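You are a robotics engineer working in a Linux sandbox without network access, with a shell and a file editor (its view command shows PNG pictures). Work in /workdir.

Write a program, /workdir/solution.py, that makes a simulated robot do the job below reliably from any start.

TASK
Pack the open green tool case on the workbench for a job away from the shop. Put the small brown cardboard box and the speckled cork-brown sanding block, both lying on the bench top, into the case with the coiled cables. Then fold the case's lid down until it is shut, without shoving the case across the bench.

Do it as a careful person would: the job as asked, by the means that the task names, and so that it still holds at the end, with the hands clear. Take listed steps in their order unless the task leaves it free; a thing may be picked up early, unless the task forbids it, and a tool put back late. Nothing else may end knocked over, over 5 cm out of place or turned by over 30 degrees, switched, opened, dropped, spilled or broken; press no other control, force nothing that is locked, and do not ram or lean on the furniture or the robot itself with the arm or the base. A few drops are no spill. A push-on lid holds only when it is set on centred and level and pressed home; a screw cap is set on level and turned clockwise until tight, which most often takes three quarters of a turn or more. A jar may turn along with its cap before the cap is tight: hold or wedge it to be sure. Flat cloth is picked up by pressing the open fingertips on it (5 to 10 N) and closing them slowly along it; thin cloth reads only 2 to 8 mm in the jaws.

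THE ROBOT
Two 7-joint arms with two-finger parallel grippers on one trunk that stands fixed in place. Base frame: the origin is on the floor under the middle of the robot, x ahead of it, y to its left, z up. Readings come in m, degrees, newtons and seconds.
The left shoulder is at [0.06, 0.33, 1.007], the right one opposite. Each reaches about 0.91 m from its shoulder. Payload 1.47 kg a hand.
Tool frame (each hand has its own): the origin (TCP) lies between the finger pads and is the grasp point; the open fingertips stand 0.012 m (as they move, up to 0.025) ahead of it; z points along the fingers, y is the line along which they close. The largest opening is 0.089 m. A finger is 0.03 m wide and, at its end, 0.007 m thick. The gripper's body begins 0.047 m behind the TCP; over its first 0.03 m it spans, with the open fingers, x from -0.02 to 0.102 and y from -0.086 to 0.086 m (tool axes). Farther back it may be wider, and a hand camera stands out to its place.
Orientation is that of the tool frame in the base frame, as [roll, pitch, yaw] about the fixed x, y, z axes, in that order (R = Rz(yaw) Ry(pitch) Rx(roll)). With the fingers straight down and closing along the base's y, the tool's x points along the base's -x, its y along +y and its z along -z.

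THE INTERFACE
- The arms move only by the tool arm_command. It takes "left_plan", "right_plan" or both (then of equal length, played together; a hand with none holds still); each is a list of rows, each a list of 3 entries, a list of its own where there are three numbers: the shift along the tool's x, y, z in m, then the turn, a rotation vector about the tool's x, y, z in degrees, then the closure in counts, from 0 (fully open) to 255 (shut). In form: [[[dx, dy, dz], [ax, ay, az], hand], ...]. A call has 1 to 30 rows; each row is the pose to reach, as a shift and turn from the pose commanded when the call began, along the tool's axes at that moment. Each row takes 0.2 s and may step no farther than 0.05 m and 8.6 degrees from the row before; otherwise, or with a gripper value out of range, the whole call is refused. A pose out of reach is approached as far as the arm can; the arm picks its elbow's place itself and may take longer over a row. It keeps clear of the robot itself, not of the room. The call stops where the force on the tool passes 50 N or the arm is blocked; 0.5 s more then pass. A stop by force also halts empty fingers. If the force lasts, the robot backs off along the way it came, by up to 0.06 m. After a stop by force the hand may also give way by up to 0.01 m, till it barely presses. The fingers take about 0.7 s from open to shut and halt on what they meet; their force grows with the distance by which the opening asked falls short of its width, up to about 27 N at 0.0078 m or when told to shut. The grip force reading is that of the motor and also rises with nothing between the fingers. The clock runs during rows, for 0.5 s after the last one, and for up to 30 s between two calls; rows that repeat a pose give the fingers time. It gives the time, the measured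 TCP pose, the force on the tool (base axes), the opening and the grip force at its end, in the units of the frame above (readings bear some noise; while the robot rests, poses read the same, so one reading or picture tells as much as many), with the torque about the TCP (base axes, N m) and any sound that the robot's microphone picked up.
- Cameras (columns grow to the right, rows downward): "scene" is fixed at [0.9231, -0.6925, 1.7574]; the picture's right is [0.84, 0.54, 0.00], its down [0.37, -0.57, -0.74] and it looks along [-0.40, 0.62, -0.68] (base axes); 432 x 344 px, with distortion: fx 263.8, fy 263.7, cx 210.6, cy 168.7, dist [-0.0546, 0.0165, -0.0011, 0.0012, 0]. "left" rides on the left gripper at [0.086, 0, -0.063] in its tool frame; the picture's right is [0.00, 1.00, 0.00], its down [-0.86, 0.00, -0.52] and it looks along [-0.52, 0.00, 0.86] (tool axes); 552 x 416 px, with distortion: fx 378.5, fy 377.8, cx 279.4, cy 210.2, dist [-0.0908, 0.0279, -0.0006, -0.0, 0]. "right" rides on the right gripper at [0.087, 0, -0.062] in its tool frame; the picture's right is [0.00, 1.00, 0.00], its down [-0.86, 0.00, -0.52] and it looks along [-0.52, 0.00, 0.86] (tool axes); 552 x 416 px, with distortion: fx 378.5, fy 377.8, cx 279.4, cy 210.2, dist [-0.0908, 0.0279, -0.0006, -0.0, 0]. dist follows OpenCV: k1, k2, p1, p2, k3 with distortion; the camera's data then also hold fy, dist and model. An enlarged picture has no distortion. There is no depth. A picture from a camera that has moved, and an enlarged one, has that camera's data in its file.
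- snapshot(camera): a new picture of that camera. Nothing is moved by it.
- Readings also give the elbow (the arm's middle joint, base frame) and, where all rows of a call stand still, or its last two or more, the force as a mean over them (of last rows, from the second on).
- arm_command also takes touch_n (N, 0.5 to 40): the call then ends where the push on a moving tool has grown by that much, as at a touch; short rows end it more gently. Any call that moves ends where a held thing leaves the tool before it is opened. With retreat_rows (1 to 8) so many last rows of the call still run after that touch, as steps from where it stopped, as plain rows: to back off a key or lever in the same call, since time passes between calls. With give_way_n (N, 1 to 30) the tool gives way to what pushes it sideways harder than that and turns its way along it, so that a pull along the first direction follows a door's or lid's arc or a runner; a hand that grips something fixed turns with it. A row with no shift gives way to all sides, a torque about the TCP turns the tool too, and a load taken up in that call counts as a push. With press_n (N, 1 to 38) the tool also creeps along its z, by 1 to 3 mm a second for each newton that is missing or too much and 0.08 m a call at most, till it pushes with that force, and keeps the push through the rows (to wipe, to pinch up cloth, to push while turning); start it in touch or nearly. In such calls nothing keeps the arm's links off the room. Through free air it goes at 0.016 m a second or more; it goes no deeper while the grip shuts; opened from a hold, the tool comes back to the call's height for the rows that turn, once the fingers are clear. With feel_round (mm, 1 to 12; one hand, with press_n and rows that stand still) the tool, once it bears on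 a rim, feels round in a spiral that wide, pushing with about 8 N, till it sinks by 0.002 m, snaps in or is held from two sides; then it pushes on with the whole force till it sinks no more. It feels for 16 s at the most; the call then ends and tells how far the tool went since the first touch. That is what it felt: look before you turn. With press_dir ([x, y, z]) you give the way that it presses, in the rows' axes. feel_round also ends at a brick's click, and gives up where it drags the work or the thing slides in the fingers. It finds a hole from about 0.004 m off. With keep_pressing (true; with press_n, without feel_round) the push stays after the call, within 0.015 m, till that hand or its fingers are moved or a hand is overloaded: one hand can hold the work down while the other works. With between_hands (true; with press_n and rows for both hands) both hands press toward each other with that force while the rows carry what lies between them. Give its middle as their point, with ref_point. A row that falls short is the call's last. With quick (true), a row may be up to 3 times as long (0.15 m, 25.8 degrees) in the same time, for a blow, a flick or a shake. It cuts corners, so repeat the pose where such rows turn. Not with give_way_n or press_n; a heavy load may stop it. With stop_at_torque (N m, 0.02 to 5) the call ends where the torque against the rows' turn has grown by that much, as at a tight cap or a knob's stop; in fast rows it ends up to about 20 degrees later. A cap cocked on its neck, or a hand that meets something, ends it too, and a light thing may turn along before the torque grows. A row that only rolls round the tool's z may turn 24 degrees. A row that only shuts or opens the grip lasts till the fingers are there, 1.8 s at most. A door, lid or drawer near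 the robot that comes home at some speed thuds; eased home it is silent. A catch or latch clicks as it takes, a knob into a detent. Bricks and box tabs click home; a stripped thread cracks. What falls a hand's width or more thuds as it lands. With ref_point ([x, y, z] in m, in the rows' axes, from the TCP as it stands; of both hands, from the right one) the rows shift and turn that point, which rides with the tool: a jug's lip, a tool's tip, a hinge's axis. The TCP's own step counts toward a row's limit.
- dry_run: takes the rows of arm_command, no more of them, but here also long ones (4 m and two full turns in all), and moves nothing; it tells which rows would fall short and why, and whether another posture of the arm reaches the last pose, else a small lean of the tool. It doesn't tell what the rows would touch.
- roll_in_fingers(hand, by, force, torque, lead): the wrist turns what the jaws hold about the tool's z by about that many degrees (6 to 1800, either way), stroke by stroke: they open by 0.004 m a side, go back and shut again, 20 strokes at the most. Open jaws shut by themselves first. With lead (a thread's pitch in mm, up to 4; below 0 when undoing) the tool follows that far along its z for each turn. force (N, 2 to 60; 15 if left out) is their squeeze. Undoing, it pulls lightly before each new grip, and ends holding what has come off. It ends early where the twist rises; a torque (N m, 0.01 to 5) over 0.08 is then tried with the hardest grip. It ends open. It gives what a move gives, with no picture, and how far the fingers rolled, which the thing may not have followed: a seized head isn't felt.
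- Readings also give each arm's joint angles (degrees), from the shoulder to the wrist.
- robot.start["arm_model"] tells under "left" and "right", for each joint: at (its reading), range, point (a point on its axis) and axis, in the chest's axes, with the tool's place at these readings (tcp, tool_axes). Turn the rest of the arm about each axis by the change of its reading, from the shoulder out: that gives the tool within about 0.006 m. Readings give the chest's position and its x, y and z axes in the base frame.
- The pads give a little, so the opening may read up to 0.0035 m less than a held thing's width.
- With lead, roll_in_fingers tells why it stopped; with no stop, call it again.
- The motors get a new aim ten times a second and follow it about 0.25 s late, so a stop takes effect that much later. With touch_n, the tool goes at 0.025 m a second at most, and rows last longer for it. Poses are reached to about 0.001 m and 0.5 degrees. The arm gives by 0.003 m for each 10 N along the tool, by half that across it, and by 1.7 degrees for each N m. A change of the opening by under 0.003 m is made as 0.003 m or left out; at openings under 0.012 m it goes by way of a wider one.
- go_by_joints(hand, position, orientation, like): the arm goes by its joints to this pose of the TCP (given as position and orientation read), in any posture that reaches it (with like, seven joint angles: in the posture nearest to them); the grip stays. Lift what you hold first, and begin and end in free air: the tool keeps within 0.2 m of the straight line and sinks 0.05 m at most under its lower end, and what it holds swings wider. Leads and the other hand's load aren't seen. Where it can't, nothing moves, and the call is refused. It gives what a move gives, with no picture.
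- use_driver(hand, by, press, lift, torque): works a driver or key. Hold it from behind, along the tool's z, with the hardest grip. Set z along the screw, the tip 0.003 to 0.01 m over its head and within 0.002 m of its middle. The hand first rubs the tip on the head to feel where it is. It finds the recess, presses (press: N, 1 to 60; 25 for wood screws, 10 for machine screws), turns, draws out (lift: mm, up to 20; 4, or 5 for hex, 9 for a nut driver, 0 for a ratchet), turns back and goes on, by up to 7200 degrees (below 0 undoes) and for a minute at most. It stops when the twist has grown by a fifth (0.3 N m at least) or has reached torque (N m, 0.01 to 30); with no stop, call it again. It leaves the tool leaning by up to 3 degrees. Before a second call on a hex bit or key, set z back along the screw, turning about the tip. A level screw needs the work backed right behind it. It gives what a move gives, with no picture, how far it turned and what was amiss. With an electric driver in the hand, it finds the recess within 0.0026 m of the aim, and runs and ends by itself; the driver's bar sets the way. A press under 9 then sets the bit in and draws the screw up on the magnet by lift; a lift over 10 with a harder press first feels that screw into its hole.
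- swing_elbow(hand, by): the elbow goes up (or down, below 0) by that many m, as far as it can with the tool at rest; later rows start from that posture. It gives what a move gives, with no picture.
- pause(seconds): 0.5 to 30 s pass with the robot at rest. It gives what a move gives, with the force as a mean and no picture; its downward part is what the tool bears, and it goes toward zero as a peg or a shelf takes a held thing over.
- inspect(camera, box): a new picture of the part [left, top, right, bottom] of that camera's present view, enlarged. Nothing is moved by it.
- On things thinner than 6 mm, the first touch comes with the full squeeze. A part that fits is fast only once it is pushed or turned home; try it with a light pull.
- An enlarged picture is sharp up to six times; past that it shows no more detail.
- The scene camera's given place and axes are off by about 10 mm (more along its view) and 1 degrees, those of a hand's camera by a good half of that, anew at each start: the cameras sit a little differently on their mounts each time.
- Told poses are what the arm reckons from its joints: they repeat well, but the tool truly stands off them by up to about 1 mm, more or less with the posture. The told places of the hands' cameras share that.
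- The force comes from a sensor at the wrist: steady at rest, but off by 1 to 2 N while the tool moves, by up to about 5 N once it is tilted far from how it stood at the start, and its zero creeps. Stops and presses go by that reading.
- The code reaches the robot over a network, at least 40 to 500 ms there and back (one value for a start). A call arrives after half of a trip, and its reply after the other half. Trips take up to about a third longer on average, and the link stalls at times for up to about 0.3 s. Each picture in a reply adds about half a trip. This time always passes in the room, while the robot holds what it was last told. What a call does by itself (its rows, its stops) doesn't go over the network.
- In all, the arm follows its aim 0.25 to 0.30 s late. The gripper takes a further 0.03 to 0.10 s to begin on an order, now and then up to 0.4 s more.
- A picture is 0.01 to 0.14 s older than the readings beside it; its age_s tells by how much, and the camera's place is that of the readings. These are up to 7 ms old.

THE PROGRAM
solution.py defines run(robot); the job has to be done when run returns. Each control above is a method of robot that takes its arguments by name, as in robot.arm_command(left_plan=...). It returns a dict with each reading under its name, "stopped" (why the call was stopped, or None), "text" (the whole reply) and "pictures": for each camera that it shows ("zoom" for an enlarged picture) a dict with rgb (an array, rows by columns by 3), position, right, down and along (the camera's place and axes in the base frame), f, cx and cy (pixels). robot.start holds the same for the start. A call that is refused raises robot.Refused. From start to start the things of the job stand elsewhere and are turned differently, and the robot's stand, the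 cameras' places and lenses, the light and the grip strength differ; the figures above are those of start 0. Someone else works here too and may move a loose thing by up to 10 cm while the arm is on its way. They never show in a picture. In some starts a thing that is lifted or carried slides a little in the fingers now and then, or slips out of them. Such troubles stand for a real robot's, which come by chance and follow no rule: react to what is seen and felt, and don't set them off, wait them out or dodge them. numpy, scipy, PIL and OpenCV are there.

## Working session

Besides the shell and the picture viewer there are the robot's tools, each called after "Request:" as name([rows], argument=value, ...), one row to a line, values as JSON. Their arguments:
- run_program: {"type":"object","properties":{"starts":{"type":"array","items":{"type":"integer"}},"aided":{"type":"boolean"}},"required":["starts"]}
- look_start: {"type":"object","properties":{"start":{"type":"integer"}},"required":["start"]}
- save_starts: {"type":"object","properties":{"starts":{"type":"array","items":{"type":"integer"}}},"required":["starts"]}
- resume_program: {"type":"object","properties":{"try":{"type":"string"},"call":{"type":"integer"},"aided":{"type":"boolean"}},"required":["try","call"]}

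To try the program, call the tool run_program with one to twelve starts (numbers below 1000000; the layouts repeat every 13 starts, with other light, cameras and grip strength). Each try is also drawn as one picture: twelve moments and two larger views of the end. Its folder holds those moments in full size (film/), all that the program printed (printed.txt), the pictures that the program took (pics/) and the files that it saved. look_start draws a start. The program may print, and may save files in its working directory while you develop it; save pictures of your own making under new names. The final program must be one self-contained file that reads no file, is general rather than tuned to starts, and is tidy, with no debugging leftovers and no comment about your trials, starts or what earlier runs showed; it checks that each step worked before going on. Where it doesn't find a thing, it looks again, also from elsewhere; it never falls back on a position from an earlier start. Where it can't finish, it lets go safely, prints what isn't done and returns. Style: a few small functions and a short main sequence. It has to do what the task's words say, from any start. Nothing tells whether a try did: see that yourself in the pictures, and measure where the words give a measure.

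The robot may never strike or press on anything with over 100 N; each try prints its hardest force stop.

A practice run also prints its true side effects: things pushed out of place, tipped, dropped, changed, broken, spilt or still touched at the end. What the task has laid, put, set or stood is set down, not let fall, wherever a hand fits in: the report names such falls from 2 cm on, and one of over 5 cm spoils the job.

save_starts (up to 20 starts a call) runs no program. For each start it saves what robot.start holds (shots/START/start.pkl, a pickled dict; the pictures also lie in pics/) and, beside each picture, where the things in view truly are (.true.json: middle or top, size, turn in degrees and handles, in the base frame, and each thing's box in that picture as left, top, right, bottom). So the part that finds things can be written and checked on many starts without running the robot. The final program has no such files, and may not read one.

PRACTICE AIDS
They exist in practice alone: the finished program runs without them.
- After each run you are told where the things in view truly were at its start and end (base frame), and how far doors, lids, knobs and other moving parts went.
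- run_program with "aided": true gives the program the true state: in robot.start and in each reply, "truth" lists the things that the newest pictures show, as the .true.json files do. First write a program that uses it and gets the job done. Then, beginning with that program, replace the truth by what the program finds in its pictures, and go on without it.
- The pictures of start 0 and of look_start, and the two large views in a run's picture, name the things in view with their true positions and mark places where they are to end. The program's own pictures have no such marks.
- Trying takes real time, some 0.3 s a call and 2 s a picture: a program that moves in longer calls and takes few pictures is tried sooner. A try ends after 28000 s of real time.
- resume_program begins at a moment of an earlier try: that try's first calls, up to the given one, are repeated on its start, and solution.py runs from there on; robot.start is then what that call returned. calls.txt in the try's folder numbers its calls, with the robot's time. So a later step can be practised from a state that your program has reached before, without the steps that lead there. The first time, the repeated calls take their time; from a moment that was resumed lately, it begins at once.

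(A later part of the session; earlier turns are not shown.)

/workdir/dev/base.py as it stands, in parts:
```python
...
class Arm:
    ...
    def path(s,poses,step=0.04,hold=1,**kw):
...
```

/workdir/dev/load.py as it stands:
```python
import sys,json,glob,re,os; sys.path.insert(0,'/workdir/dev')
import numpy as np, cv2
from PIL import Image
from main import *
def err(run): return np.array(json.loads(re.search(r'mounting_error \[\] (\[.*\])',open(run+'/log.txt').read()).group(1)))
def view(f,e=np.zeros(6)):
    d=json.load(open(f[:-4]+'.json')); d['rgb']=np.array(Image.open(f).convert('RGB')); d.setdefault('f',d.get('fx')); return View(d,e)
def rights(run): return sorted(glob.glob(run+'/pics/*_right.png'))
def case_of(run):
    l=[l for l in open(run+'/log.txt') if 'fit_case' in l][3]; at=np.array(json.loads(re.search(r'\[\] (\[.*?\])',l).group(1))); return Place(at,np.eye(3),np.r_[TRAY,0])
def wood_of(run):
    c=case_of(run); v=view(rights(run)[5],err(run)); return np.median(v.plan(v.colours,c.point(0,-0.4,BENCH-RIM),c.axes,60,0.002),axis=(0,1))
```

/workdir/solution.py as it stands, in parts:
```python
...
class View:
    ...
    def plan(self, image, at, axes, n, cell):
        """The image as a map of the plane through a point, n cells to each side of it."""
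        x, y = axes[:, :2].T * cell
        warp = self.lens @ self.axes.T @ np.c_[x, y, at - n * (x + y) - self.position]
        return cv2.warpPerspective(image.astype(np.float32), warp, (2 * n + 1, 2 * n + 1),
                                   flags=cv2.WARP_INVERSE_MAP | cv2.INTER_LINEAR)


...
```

```bash
cd /workdir && python - <<'EOF'
import glob
from PIL import Image, ImageDraw
runs=sorted(glob.glob('/workdir/runs/027_start*'))
W,H=276,208
sheet=Image.new('RGB',(W*6,H*4))
for i,r in enumerate(runs):
    p=sorted(glob.glob(r+'/pics/*_right.png'),key=lambda f:int(f.split('/')[-1].split('_')[0]))
    for k,f in enumerate(p[-2:]):
        im=Image.open(f).convert('RGB').resize((W,H)); ImageDraw.Draw(im).text((4,4),r[-2:],fill='yellow')
        sheet.paste(im,((i%3*2+k)*W,i//3*H))
    L=[l.split() for l in open(r+'/calls.txt')]
    t=[0]+[float(l[1]) for l in L]
    print(r[-2:],' '.join(('|%s|'%l[0] if l[3]=='snapshot' else 'd' if l[3]=='dry_run' else 'J' if l[3]=='go_by_joints' else '%.1f'%(t[k+1]-t[k])) for k,l in enumerate(L) if k>22))
sheet.save('/workdir/dev/final_sheet2.png')
EOF
```

```text
50 2.9 |25| 2.3 |27| 5.7 |29| 2.9 |31| 2.2 |33| d 4.2 3.2 |37| 2.4 4.7 3.8 |41| 2.8 |43| 2.2 |45| 3.0 |47| d 4.0 3.2 |51| 3.3 1.4 5.8 1.2 2.4 1.2 2.0 1.8 |60| 2.1 |62| 5.3 |64| 2.1 |66| d 1.9 3.2 |70| 3.3 1.2 6.6 2.9 1.2 2.5 1.2 2.0 1.6 |80| 2.1 |82| 3.3 |84| 2.1 |86| 2.0 |88| 3.1 |90| 2.5 |92| 3.2 |94| 4.1 J 4.8 3.3 1.4 6.6 1.6 3.4 1.2 1.9 4.8 4.0 |107| 3.9
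51 2.8 |25| 2.4 |27| 5.1 |29| 2.9 |31| 2.0 |33| d 2.0 3.2 |37| 3.3 1.4 6.6 1.8 1.2 2.5 1.2 2.0 1.8 |47| 2.3 |49| 4.8 |51| 2.1 |53| d 4.4 3.2 |57| 3.2 1.4 6.6 2.2 1.2 2.5 1.2 2.0 1.6 |67| 2.3 |69| 3.2 |71| 2.2 |73| 2.0 |75| 2.9 |77| 2.2 |79| 3.2 |81| 3.8 4.8 3.4 1.4 6.6 1.6 3.7 1.2 2.0 5.2 4.2 |93| 3.5
52 3.0 |25| 2.8 |27| 5.1 |29| 4.8 |31| 2.7 |33| d 2.4 3.5 |37| 3.9 2.4 7.0 1.9 1.6 2.8 1.5 2.2 2.2 |47| 2.9 |49| 4.8 |51| 2.6 |53| d 2.3 3.6 |57| 3.7 1.6 7.0 3.6 1.6 2.8 1.6 2.5 2.0 |67| 2.6 |69| 3.7 |71| 2.9 |73| 2.7 |75| 3.3 |77| 2.5 |79| 3.7 |81| 4.4 5.2 3.8 1.7 7.0 2.0 3.8 1.6 2.4 5.3 4.1 |93| 4.1
53 3.2 |25| 2.8 |27| 5.7 |29| 3.7 |31| 2.7 |33| d 4.0 3.5 |37| 2.8 4.3 3.6 |41| 4.0 |43| 2.5 |45| 3.5 |47| d 3.7 3.5 |51| 3.9 1.5 6.6 1.6 2.9 1.6 2.1 2.1 |60| 2.7 |62| 5.5 |64| 2.8 |66| d 2.9 3.4 |70| 3.8 1.5 6.9 2.6 1.6 3.0 1.6 2.4 1.9 |80| 2.8 |82| 3.8 |84| 2.5 |86| 2.8 |88| 3.7 |90| 2.5 |92| 3.9 |94| 4.0 J 5.1 3.7 1.8 7.0 2.0 3.7 1.6 2.3 5.7 3.7 |107| 3.7
54 3.2 |25| 2.7 |27| 4.9 |29| 3.8 |31| 2.6 |33| d 3.3 3.5 |37| 3.7 1.7 6.0 4.5 1.7 2.5 1.9 2.2 3.9 J 4.0 |49| 3.7 |51| 2.5 |53| 3.3 |55| d 2.2 3.5 |59| 3.7 1.5 6.9 2.4 1.5 2.8 1.7 2.3 2.1 |69| 2.7 |71| 4.3 |73| 2.4 |75| d 2.2 3.5 |79| 3.6 1.5 7.0 2.9 1.5 2.7 1.4 2.3 1.9 |89| 2.7 |91| 3.6 |93| 2.6 |95| 2.6 |97| 3.6 |99| 2.6 |101| 3.5 |103| 4.3 5.1 3.7 1.6 6.9 1.9 3.8 2.5 2.2 5.5 4.0 |115| 4.0
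55 2.7 |25| 2.5 |27| 5.1 |29| 2.9 |31| 2.1 |33| d 3.9 3.3 |37| 2.4 4.3 3.7 |41| 2.9 |43| 2.4 |45| 3.2 |47| d 1.5 3.3 |51| 3.4 1.9 6.7 1.6 1.3 2.8 1.3 2.0 1.9 |61| 2.4 |63| 4.9 |65| 2.3 |67| d 3.5 3.3 |71| 3.4 1.3 6.7 1.9 1.3 2.6 1.3 1.9 1.7 |81| 2.1 |83| 3.2 |85| 2.4 |87| 2.3 |89| 3.0 |91| 2.1 |93| 3.4 |95| 4.1 4.9 3.4 1.5 6.9 1.7 3.5 1.8 2.1 5.3 3.6 |107| 3.6
56 3.4 |25| 2.5 |27| 5.7 |29| 2.9 |31| 2.4 |33| d 2.0 3.3 |37| 2.5 2.6 3.7 |41| 2.9 |43| 2.1 |45| 3.3 |47| d 1.5 3.2 |51| 3.4 1.5 6.6 1.3 2.7 1.2 1.9 1.9 |60| 2.1 |62| 5.5 |64| 2.1 |66| d 2.1 3.2 |70| 3.4 1.3 6.7 2.7 1.2 2.5 1.3 1.8 1.7 |80| 2.2 |82| 3.3 |84| 2.2 |86| 2.3 |88| 3.3 |90| 2.4 |92| 3.2 |94| 4.1 J 4.9 3.5 1.4 6.7 1.7 3.5 1.3 2.1 5.2 3.7 |107| 3.6
57 2.8 |25| 2.0 |27| 4.4 |29| 3.7 |31| 1.9 |33| d 2.2 3.1 |37| 2.1 2.2 3.4 |41| 4.1 |43| 2.0 |45| 2.9 |47| d 1.6 3.1 |51| 3.3 1.9 6.6 1.2 2.4 1.2 2.0 1.8 |60| 2.2 |62| 4.0 |64| 2.2 |66| d 2.6 3.1 |70| 3.3 1.4 6.6 1.4 1.3 2.5 1.2 2.0 1.6 |80| 2.2 |82| 3.1 |84| 2.2 |86| 2.2 |88| 3.0 |90| 2.2 |92| 3.0 |94| 3.8 4.8 3.4 1.4 6.6 1.6 3.3 1.2 2.0 5.0 3.5 |106| 3.6
58 2.8 |25| 2.3 |27| 5.4 |29| 3.6 |31| 2.0 |33| d 2.1 3.2 |37| 3.3 1.5 6.6 1.2 2.2 1.3 1.8 1.8 |46| 2.3 |48| 5.0 |50| 2.2 |52| d 3.6 3.2 |56| 3.4 1.2 6.6 1.9 1.2 2.5 1.2 2.0 1.7 |66| 2.4 |68| 3.3 |70| 2.3 |72| 2.0 |74| 3.2 |76| 2.3 |78| 3.4 |80| 4.0 J 4.8 3.3 1.5 6.6 1.6 3.5 1.4 2.1 5.0 3.6 |93| 3.7
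59 2.8 |25| 2.4 |27| 5.2 |29| 4.0 |31| 2.3 |33| d 3.0 3.3 |37| 3.5 1.9 6.7 2.9 1.4 2.6 1.3 2.2 1.9 |47| 2.4 |49| 5.2 |51| 2.2 |53| d 3.9 3.3 |57| 3.5 1.3 6.7 2.4 1.3 2.7 1.3 1.9 1.7 |67| 2.4 |69| 3.4 |71| 2.3 |73| 2.6 |75| 3.3 |77| 2.4 |79| 3.4 |81| 3.7 J 5.0 3.5 1.5 6.7 1.7 3.8 1.5 2.2 5.5 3.4 |94| 3.4
60 3.0 |25| 2.1 |27| 5.4 |29| 3.0 |31| 2.3 |33| d 3.4 3.2 |37| 2.1 4.0 3.4 |41| 3.2 |43| 2.1 |45| 3.1 |47| d 3.4 3.2 |51| 3.3 1.8 5.6 1.2 2.4 1.2 2.0 1.8 |60| 2.0 |62| 5.2 |64| 2.1 |66| d 2.2 3.2 |70| 3.3 1.2 6.6 2.4 1.3 1.5 1.1 1.0 1.1 1.2 2.1 1.7 |83| 2.1 |85| 3.2 |87| 2.2 |89| 2.1 |91| 3.2 |93| 2.2 |95| 3.2 |97| 3.6 4.8 3.4 1.4 6.6 1.6 3.6 1.2 2.0 5.4 3.2 |109| 3.3
61 2.8 |25| 2.1 |27| 4.4 |29| 3.8 |31| 2.2 |33| d 2.2 3.2 |37| 3.4 1.9 6.4 1.2 2.6 1.2 2.0 1.8 |46| 2.1 |48| 3.9 |50| 2.1 |52| d 3.6 3.2 |56| 3.3 1.2 6.6 1.2 1.2 2.5 1.2 2.0 1.6 |66| 2.1 |68| 3.3 |70| 1.5 |72| 2.3 |74| 3.0 |76| 2.1 |78| 3.3 |80| 4.1 4.8 3.4 1.4 6.6 1.6 3.5 1.1 2.1 4.8 3.9 |92| 3.8
```

View /workdir/dev/final_sheet2.png

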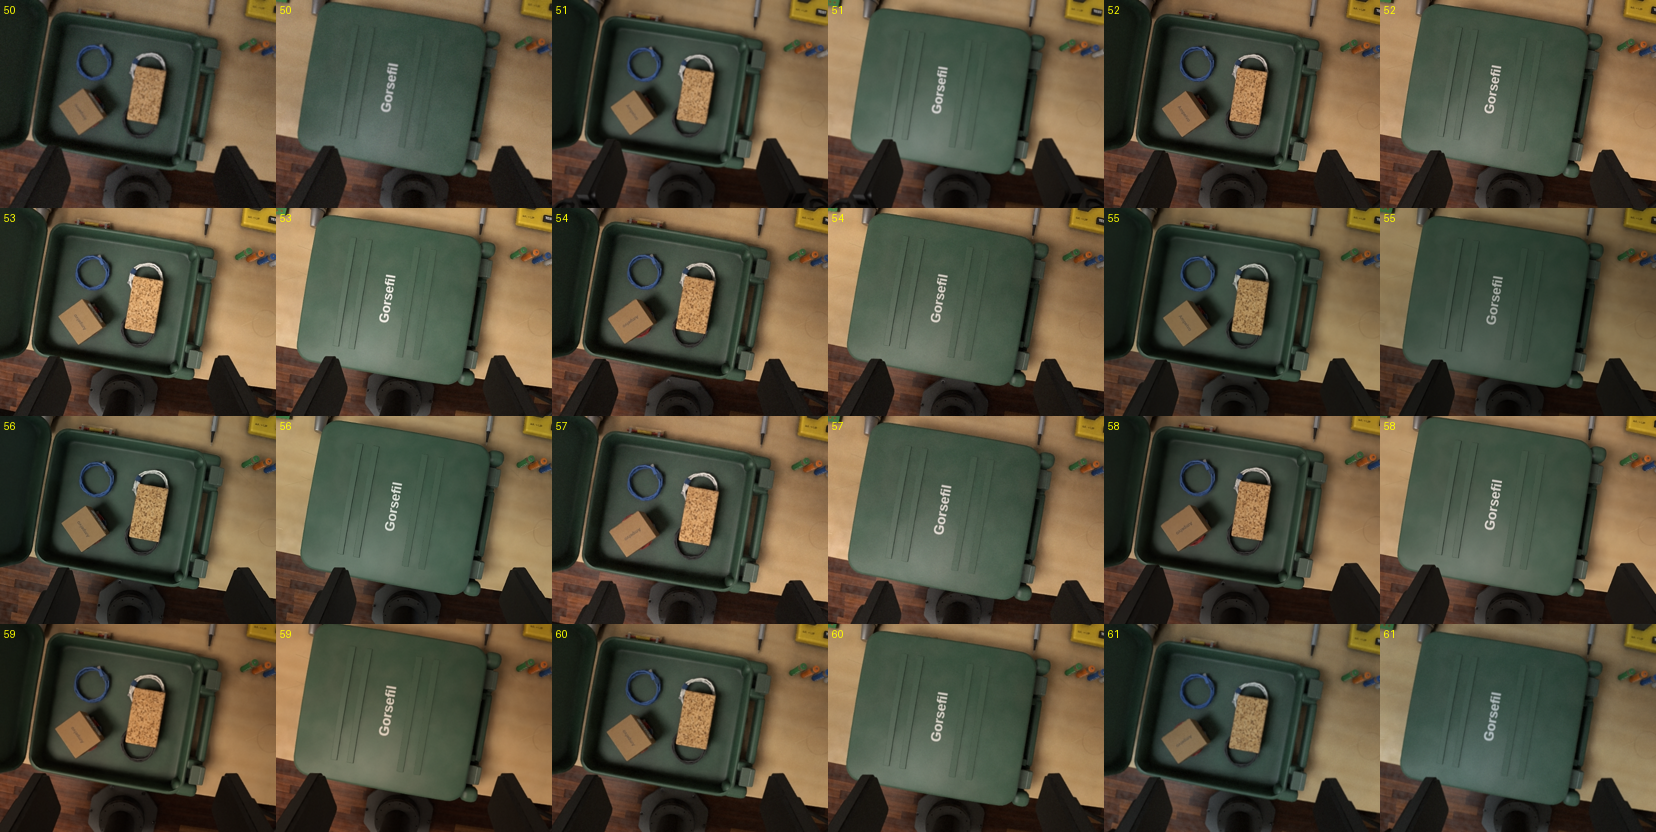

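```bash
cd /workdir && python - <<'EOF'
import sys; sys.path.insert(0,'dev')
from load import *
from PIL import ImageDraw
W,H=276,208
sheet=Image.new('RGB',(W*6,H*3))
def top(f):
    v=view(f); p=v.plan(v.rgb,np.array([*c,0.905]),np.eye(3),103,0.0016); return Image.fromarray(p.clip(0,255).astype('uint8')).resize((W,H))
starts={50:(0.594,-0.144),53:(0.509,-0.327),55:(0.601,-0.196),56:(0.574,-0.186),57:(0.614,-0.393),60:(0.683,-0.293)}
for i,(s,c) in enumerate(starts.items()):
    for k,n in enumerate((31,43)):
        im=top(f'runs/027_start{s}/pics/{n:03d}_right.png'); ImageDraw.Draw(im).text((4,4),f'{s} call {n}',fill='yellow'); sheet.paste(im,(i*W,k*H))
for i,n in enumerate((31,37,49,51,53,59)):
    im=Image.open(f'runs/027_start54/pics/{n:03d}_right.png').convert('RGB').resize((W,H)); ImageDraw.Draw(im).text((4,4),f'54 call {n}',fill='yellow'); sheet.paste(im,(i*W,2*H))
sheet.save('dev/retries.png')
EOF
cmp solution.py runs/027_start61/solution.py && echo "solution.py is the file that was tried"
```

```text
solution.py is the file that was triedTraceback (most recent call last):
  File "<stdin>", line 11, in <module>
  File "<stdin>", line 7, in top
  File "/workdir/dev/load.py", line 7, in view
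    d=json.load(open(f[:-4]+'.json')); d['rgb']=np.array(Image.open(f).convert('RGB')); d.setdefault('f',d.get('fx')); return View(d,e)
                ~~~~^^^^^^^^^^^^^^^^
FileNotFoundError: [Errno 2] No such file or directory: 'runs/027_start50/pics/031_right.json'
```

View /workdir/dev/retries.png

```text
The path /workdir/dev/retries.png does not exist. Please provide a valid path.
```

```bash
cd /workdir && python - <<'EOF'
import sys; sys.path.insert(0,'dev')
from load import *
from PIL import ImageDraw
W,H=276,208
sheet=Image.new('RGB',(W*6,H*3))
def pic(s,n):
    r=f'runs/027_start{s}'; calls=[int(l.split()[0]) for l in open(r+'/calls.txt') if 'snapshot' in l]
    p=sorted(glob.glob(r+'/pics/*_right.png'),key=lambda f:int(f.split('/')[-1].split('_')[0]))[1:]
    assert len(p)==len(calls); return p[calls.index(n)]
def top(f):
    v=view(f); p=v.plan(v.rgb,np.array([*c,0.905]),np.diag([1.,-1,-1]),103,0.0016); return Image.fromarray(p.clip(0,255).astype('uint8')).resize((H,H))
starts={50:(0.594,-0.144),53:(0.509,-0.327),55:(0.601,-0.196),56:(0.574,-0.186),57:(0.614,-0.393),60:(0.683,-0.293)}
for i,(s,c) in enumerate(starts.items()):
    for k,n in enumerate((31,43)):
        im=top(pic(s,n)); ImageDraw.Draw(im).text((4,4),f'{s} call {n}',fill='yellow'); sheet.paste(im,(i*W,k*H))
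for i,n in enumerate((31,37,49,51,53,59)):
    im=Image.open(pic(54,n)).convert('RGB').resize((W,H)); ImageDraw.Draw(im).text((4,4),f'54 call {n}',fill='yellow'); sheet.paste(im,(i*W,2*H))
sheet.save('dev/retries.png')
EOF
```

```text
(no output)
```

View /workdir/dev/retries.png

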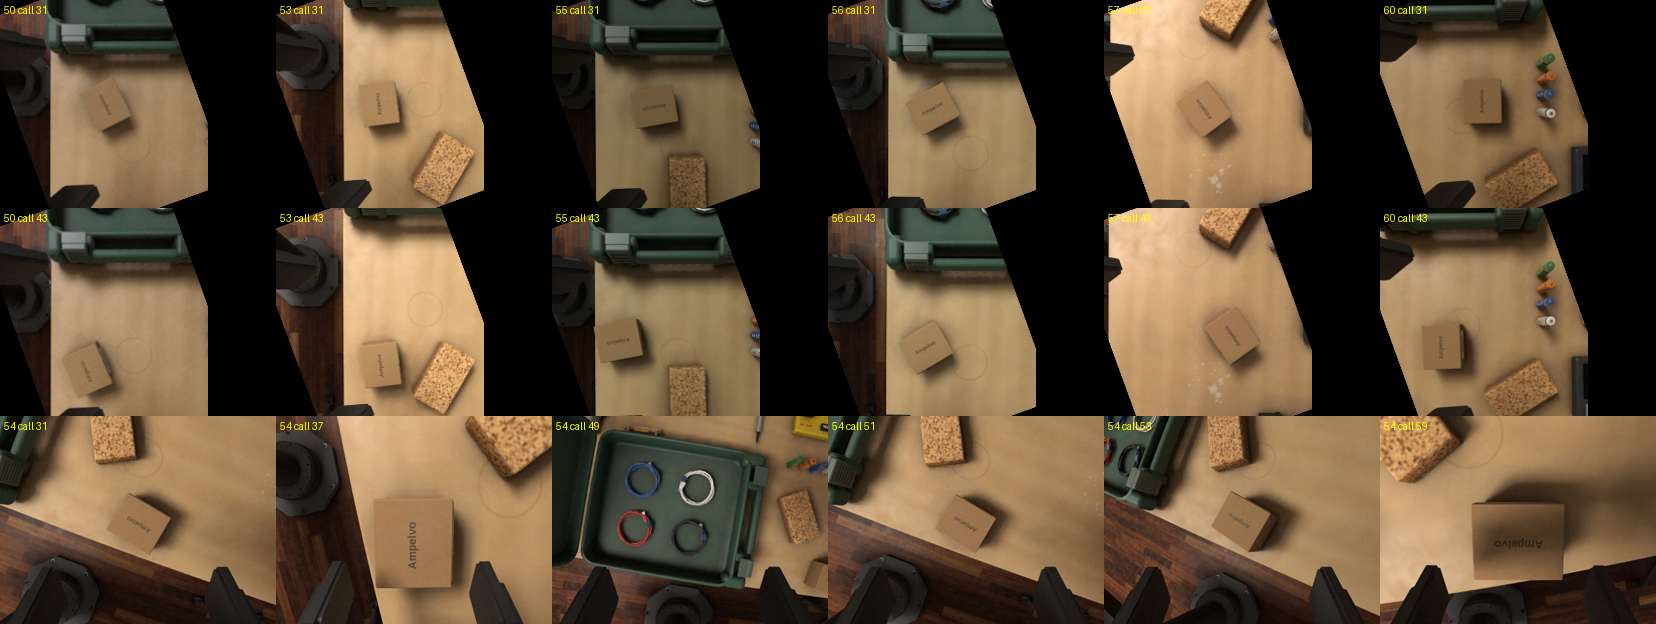

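```bash
cd /workdir && cp solution.py dev/final_v2.py && cat > solution.py <<'EOF'
def run(robot):
    s = robot.start
    print(s["t"], s.get("stopped"))
    print("\n".join(l for l in s["text"].splitlines() if not l.startswith(("left_", "chest")))[:900])
EOF
```

```text
(no output)
```

Request:
resume_program(try="027_start54", call=40, aided=true)

```text
start 54: the program ran to its end; ended at 86 s after 0 calls; force stops 0; side effects: carton is still touched; picture: runs/028_start54/film.png
truly, at the start (base frame, m): cardboard box middle [0.592, -0.301, 0.882], turned 80.0 degrees; small tool case top [0.69, 0.085, 0.868], turned 0.0 degrees; sanding block middle [0.721, -0.21, 0.875], turned 27.0 degrees; small tool case lid middle [0.69, 0.316, 1.071], turned to 105.0 degrees (shut 0.0, open 105.0)
truly, at the end (base frame, m): cardboard box middle [0.644, 0.116, 0.964], turned 53.0 degrees; small tool case top [0.69, 0.085, 0.868], turned 0.0 degrees; sanding block middle [0.721, -0.21, 0.875], turned 27.0 degrees; small tool case lid middle [0.69, 0.316, 1.071], turned to 105.0 degrees (shut 0.0, open 105.0); tied cable middle [0.635, 0.149, 0.875], turned 25.0 degrees; small tool case middle [0.69, 0.068, 0.887], turned 0.0 degrees; tied cable middle [0.634, 0.028, 0.875], turned 13.0 degrees; tied cable middle [0.743, 0.15, 0.875], turned 33.0 degrees; tied cable middle [0.746, 0.028, 0.875], turned 156.0 degrees; small tool case left latch middle [0.598, -0.095, 0.905], slid to 0.023 (shut 0.0, open 0.023); sleeved wire on its holder middle [0.852, 0.17, 0.87], turned -90.0 degrees; small tool case right latch middle [0.781, -0.095, 0.905], slid to 0.023 (shut 0.0, open 0.023); hot air gun trigger middle [0.933, 0.245, 0.878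], slid to -0.0 (shut 0.0, open 0.009); twelve volt lamp module middle [0.96, 0.09, 0.877], turned -90.0 degrees; five volt counter module middle [0.96, 0.02, 0.873], turned -90.0 degrees; hot air gun middle [0.915, 0.243, 0.878], turned -90.0 degrees
truly, parts that move: small tool case lid turns from 0 (shut) to 105 (open) degrees: 105 at the start, 105 to 105 on the way, 105 at the end; small tool case left latch slides from 0 (shut) to 23 (open) mm: 23 at the start, 23 to 23 on the way, 23 at the end; small tool case right latch slides from 0 (shut) to 23 (open) mm: 23 at the start, 23 to 23 on the way, 23 at the end; battery tester test key slides from 0 (shut) to 3 (open) mm: -0 at the start, -0 to -0 on the way, -0 at the end; battery charger drain key slides from 0 (shut) to 3 (open) mm: -0 at the start, -0 to -0 on the way, -0 at the end; bench drawer marked drivers slides from 0 (shut) to 464 (open) mm: 0 at the start, 0 to 0 on the way, 0 at the end; hot air gun trigger slides from 0 (shut) to 9 (open) mm: -0 at the start, -0 to -0 on the way, -0 at the end
85.5 None
t: 85.5
right_position: [0.6445, 0.116, 0.9824]
right_orientation: [-179.8, -25.0, 52.7]
right_contact_force: [0.0, 0.7, -0.5]
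right_moment: [-0.06, -0.01, -0.02]
right_width: 0.0592
right_grip_force: 10.8
right_joint angles: [175.3, -69.2, -91.6, 67.4, -74.7, 71.9, 11.4]
right_elbow: [0.338, -0.2999, 1.1099]
right hand out of reach, approached as far as the arm can: row 25 (row 25: joint 1 at its end (1 is at the shoulder); short by 0.01 m and 2.0 degrees)
right joints allow a turn about the tool's z of: [160.0, -180.0]
```

```bash
cd /workdir && cp dev/final_v2.py solution.py && cmp solution.py runs/027_start61/solution.py && md5sum solution.py
```

```text
608daf3def368e87a3f2f4625bb874da  solution.py
```

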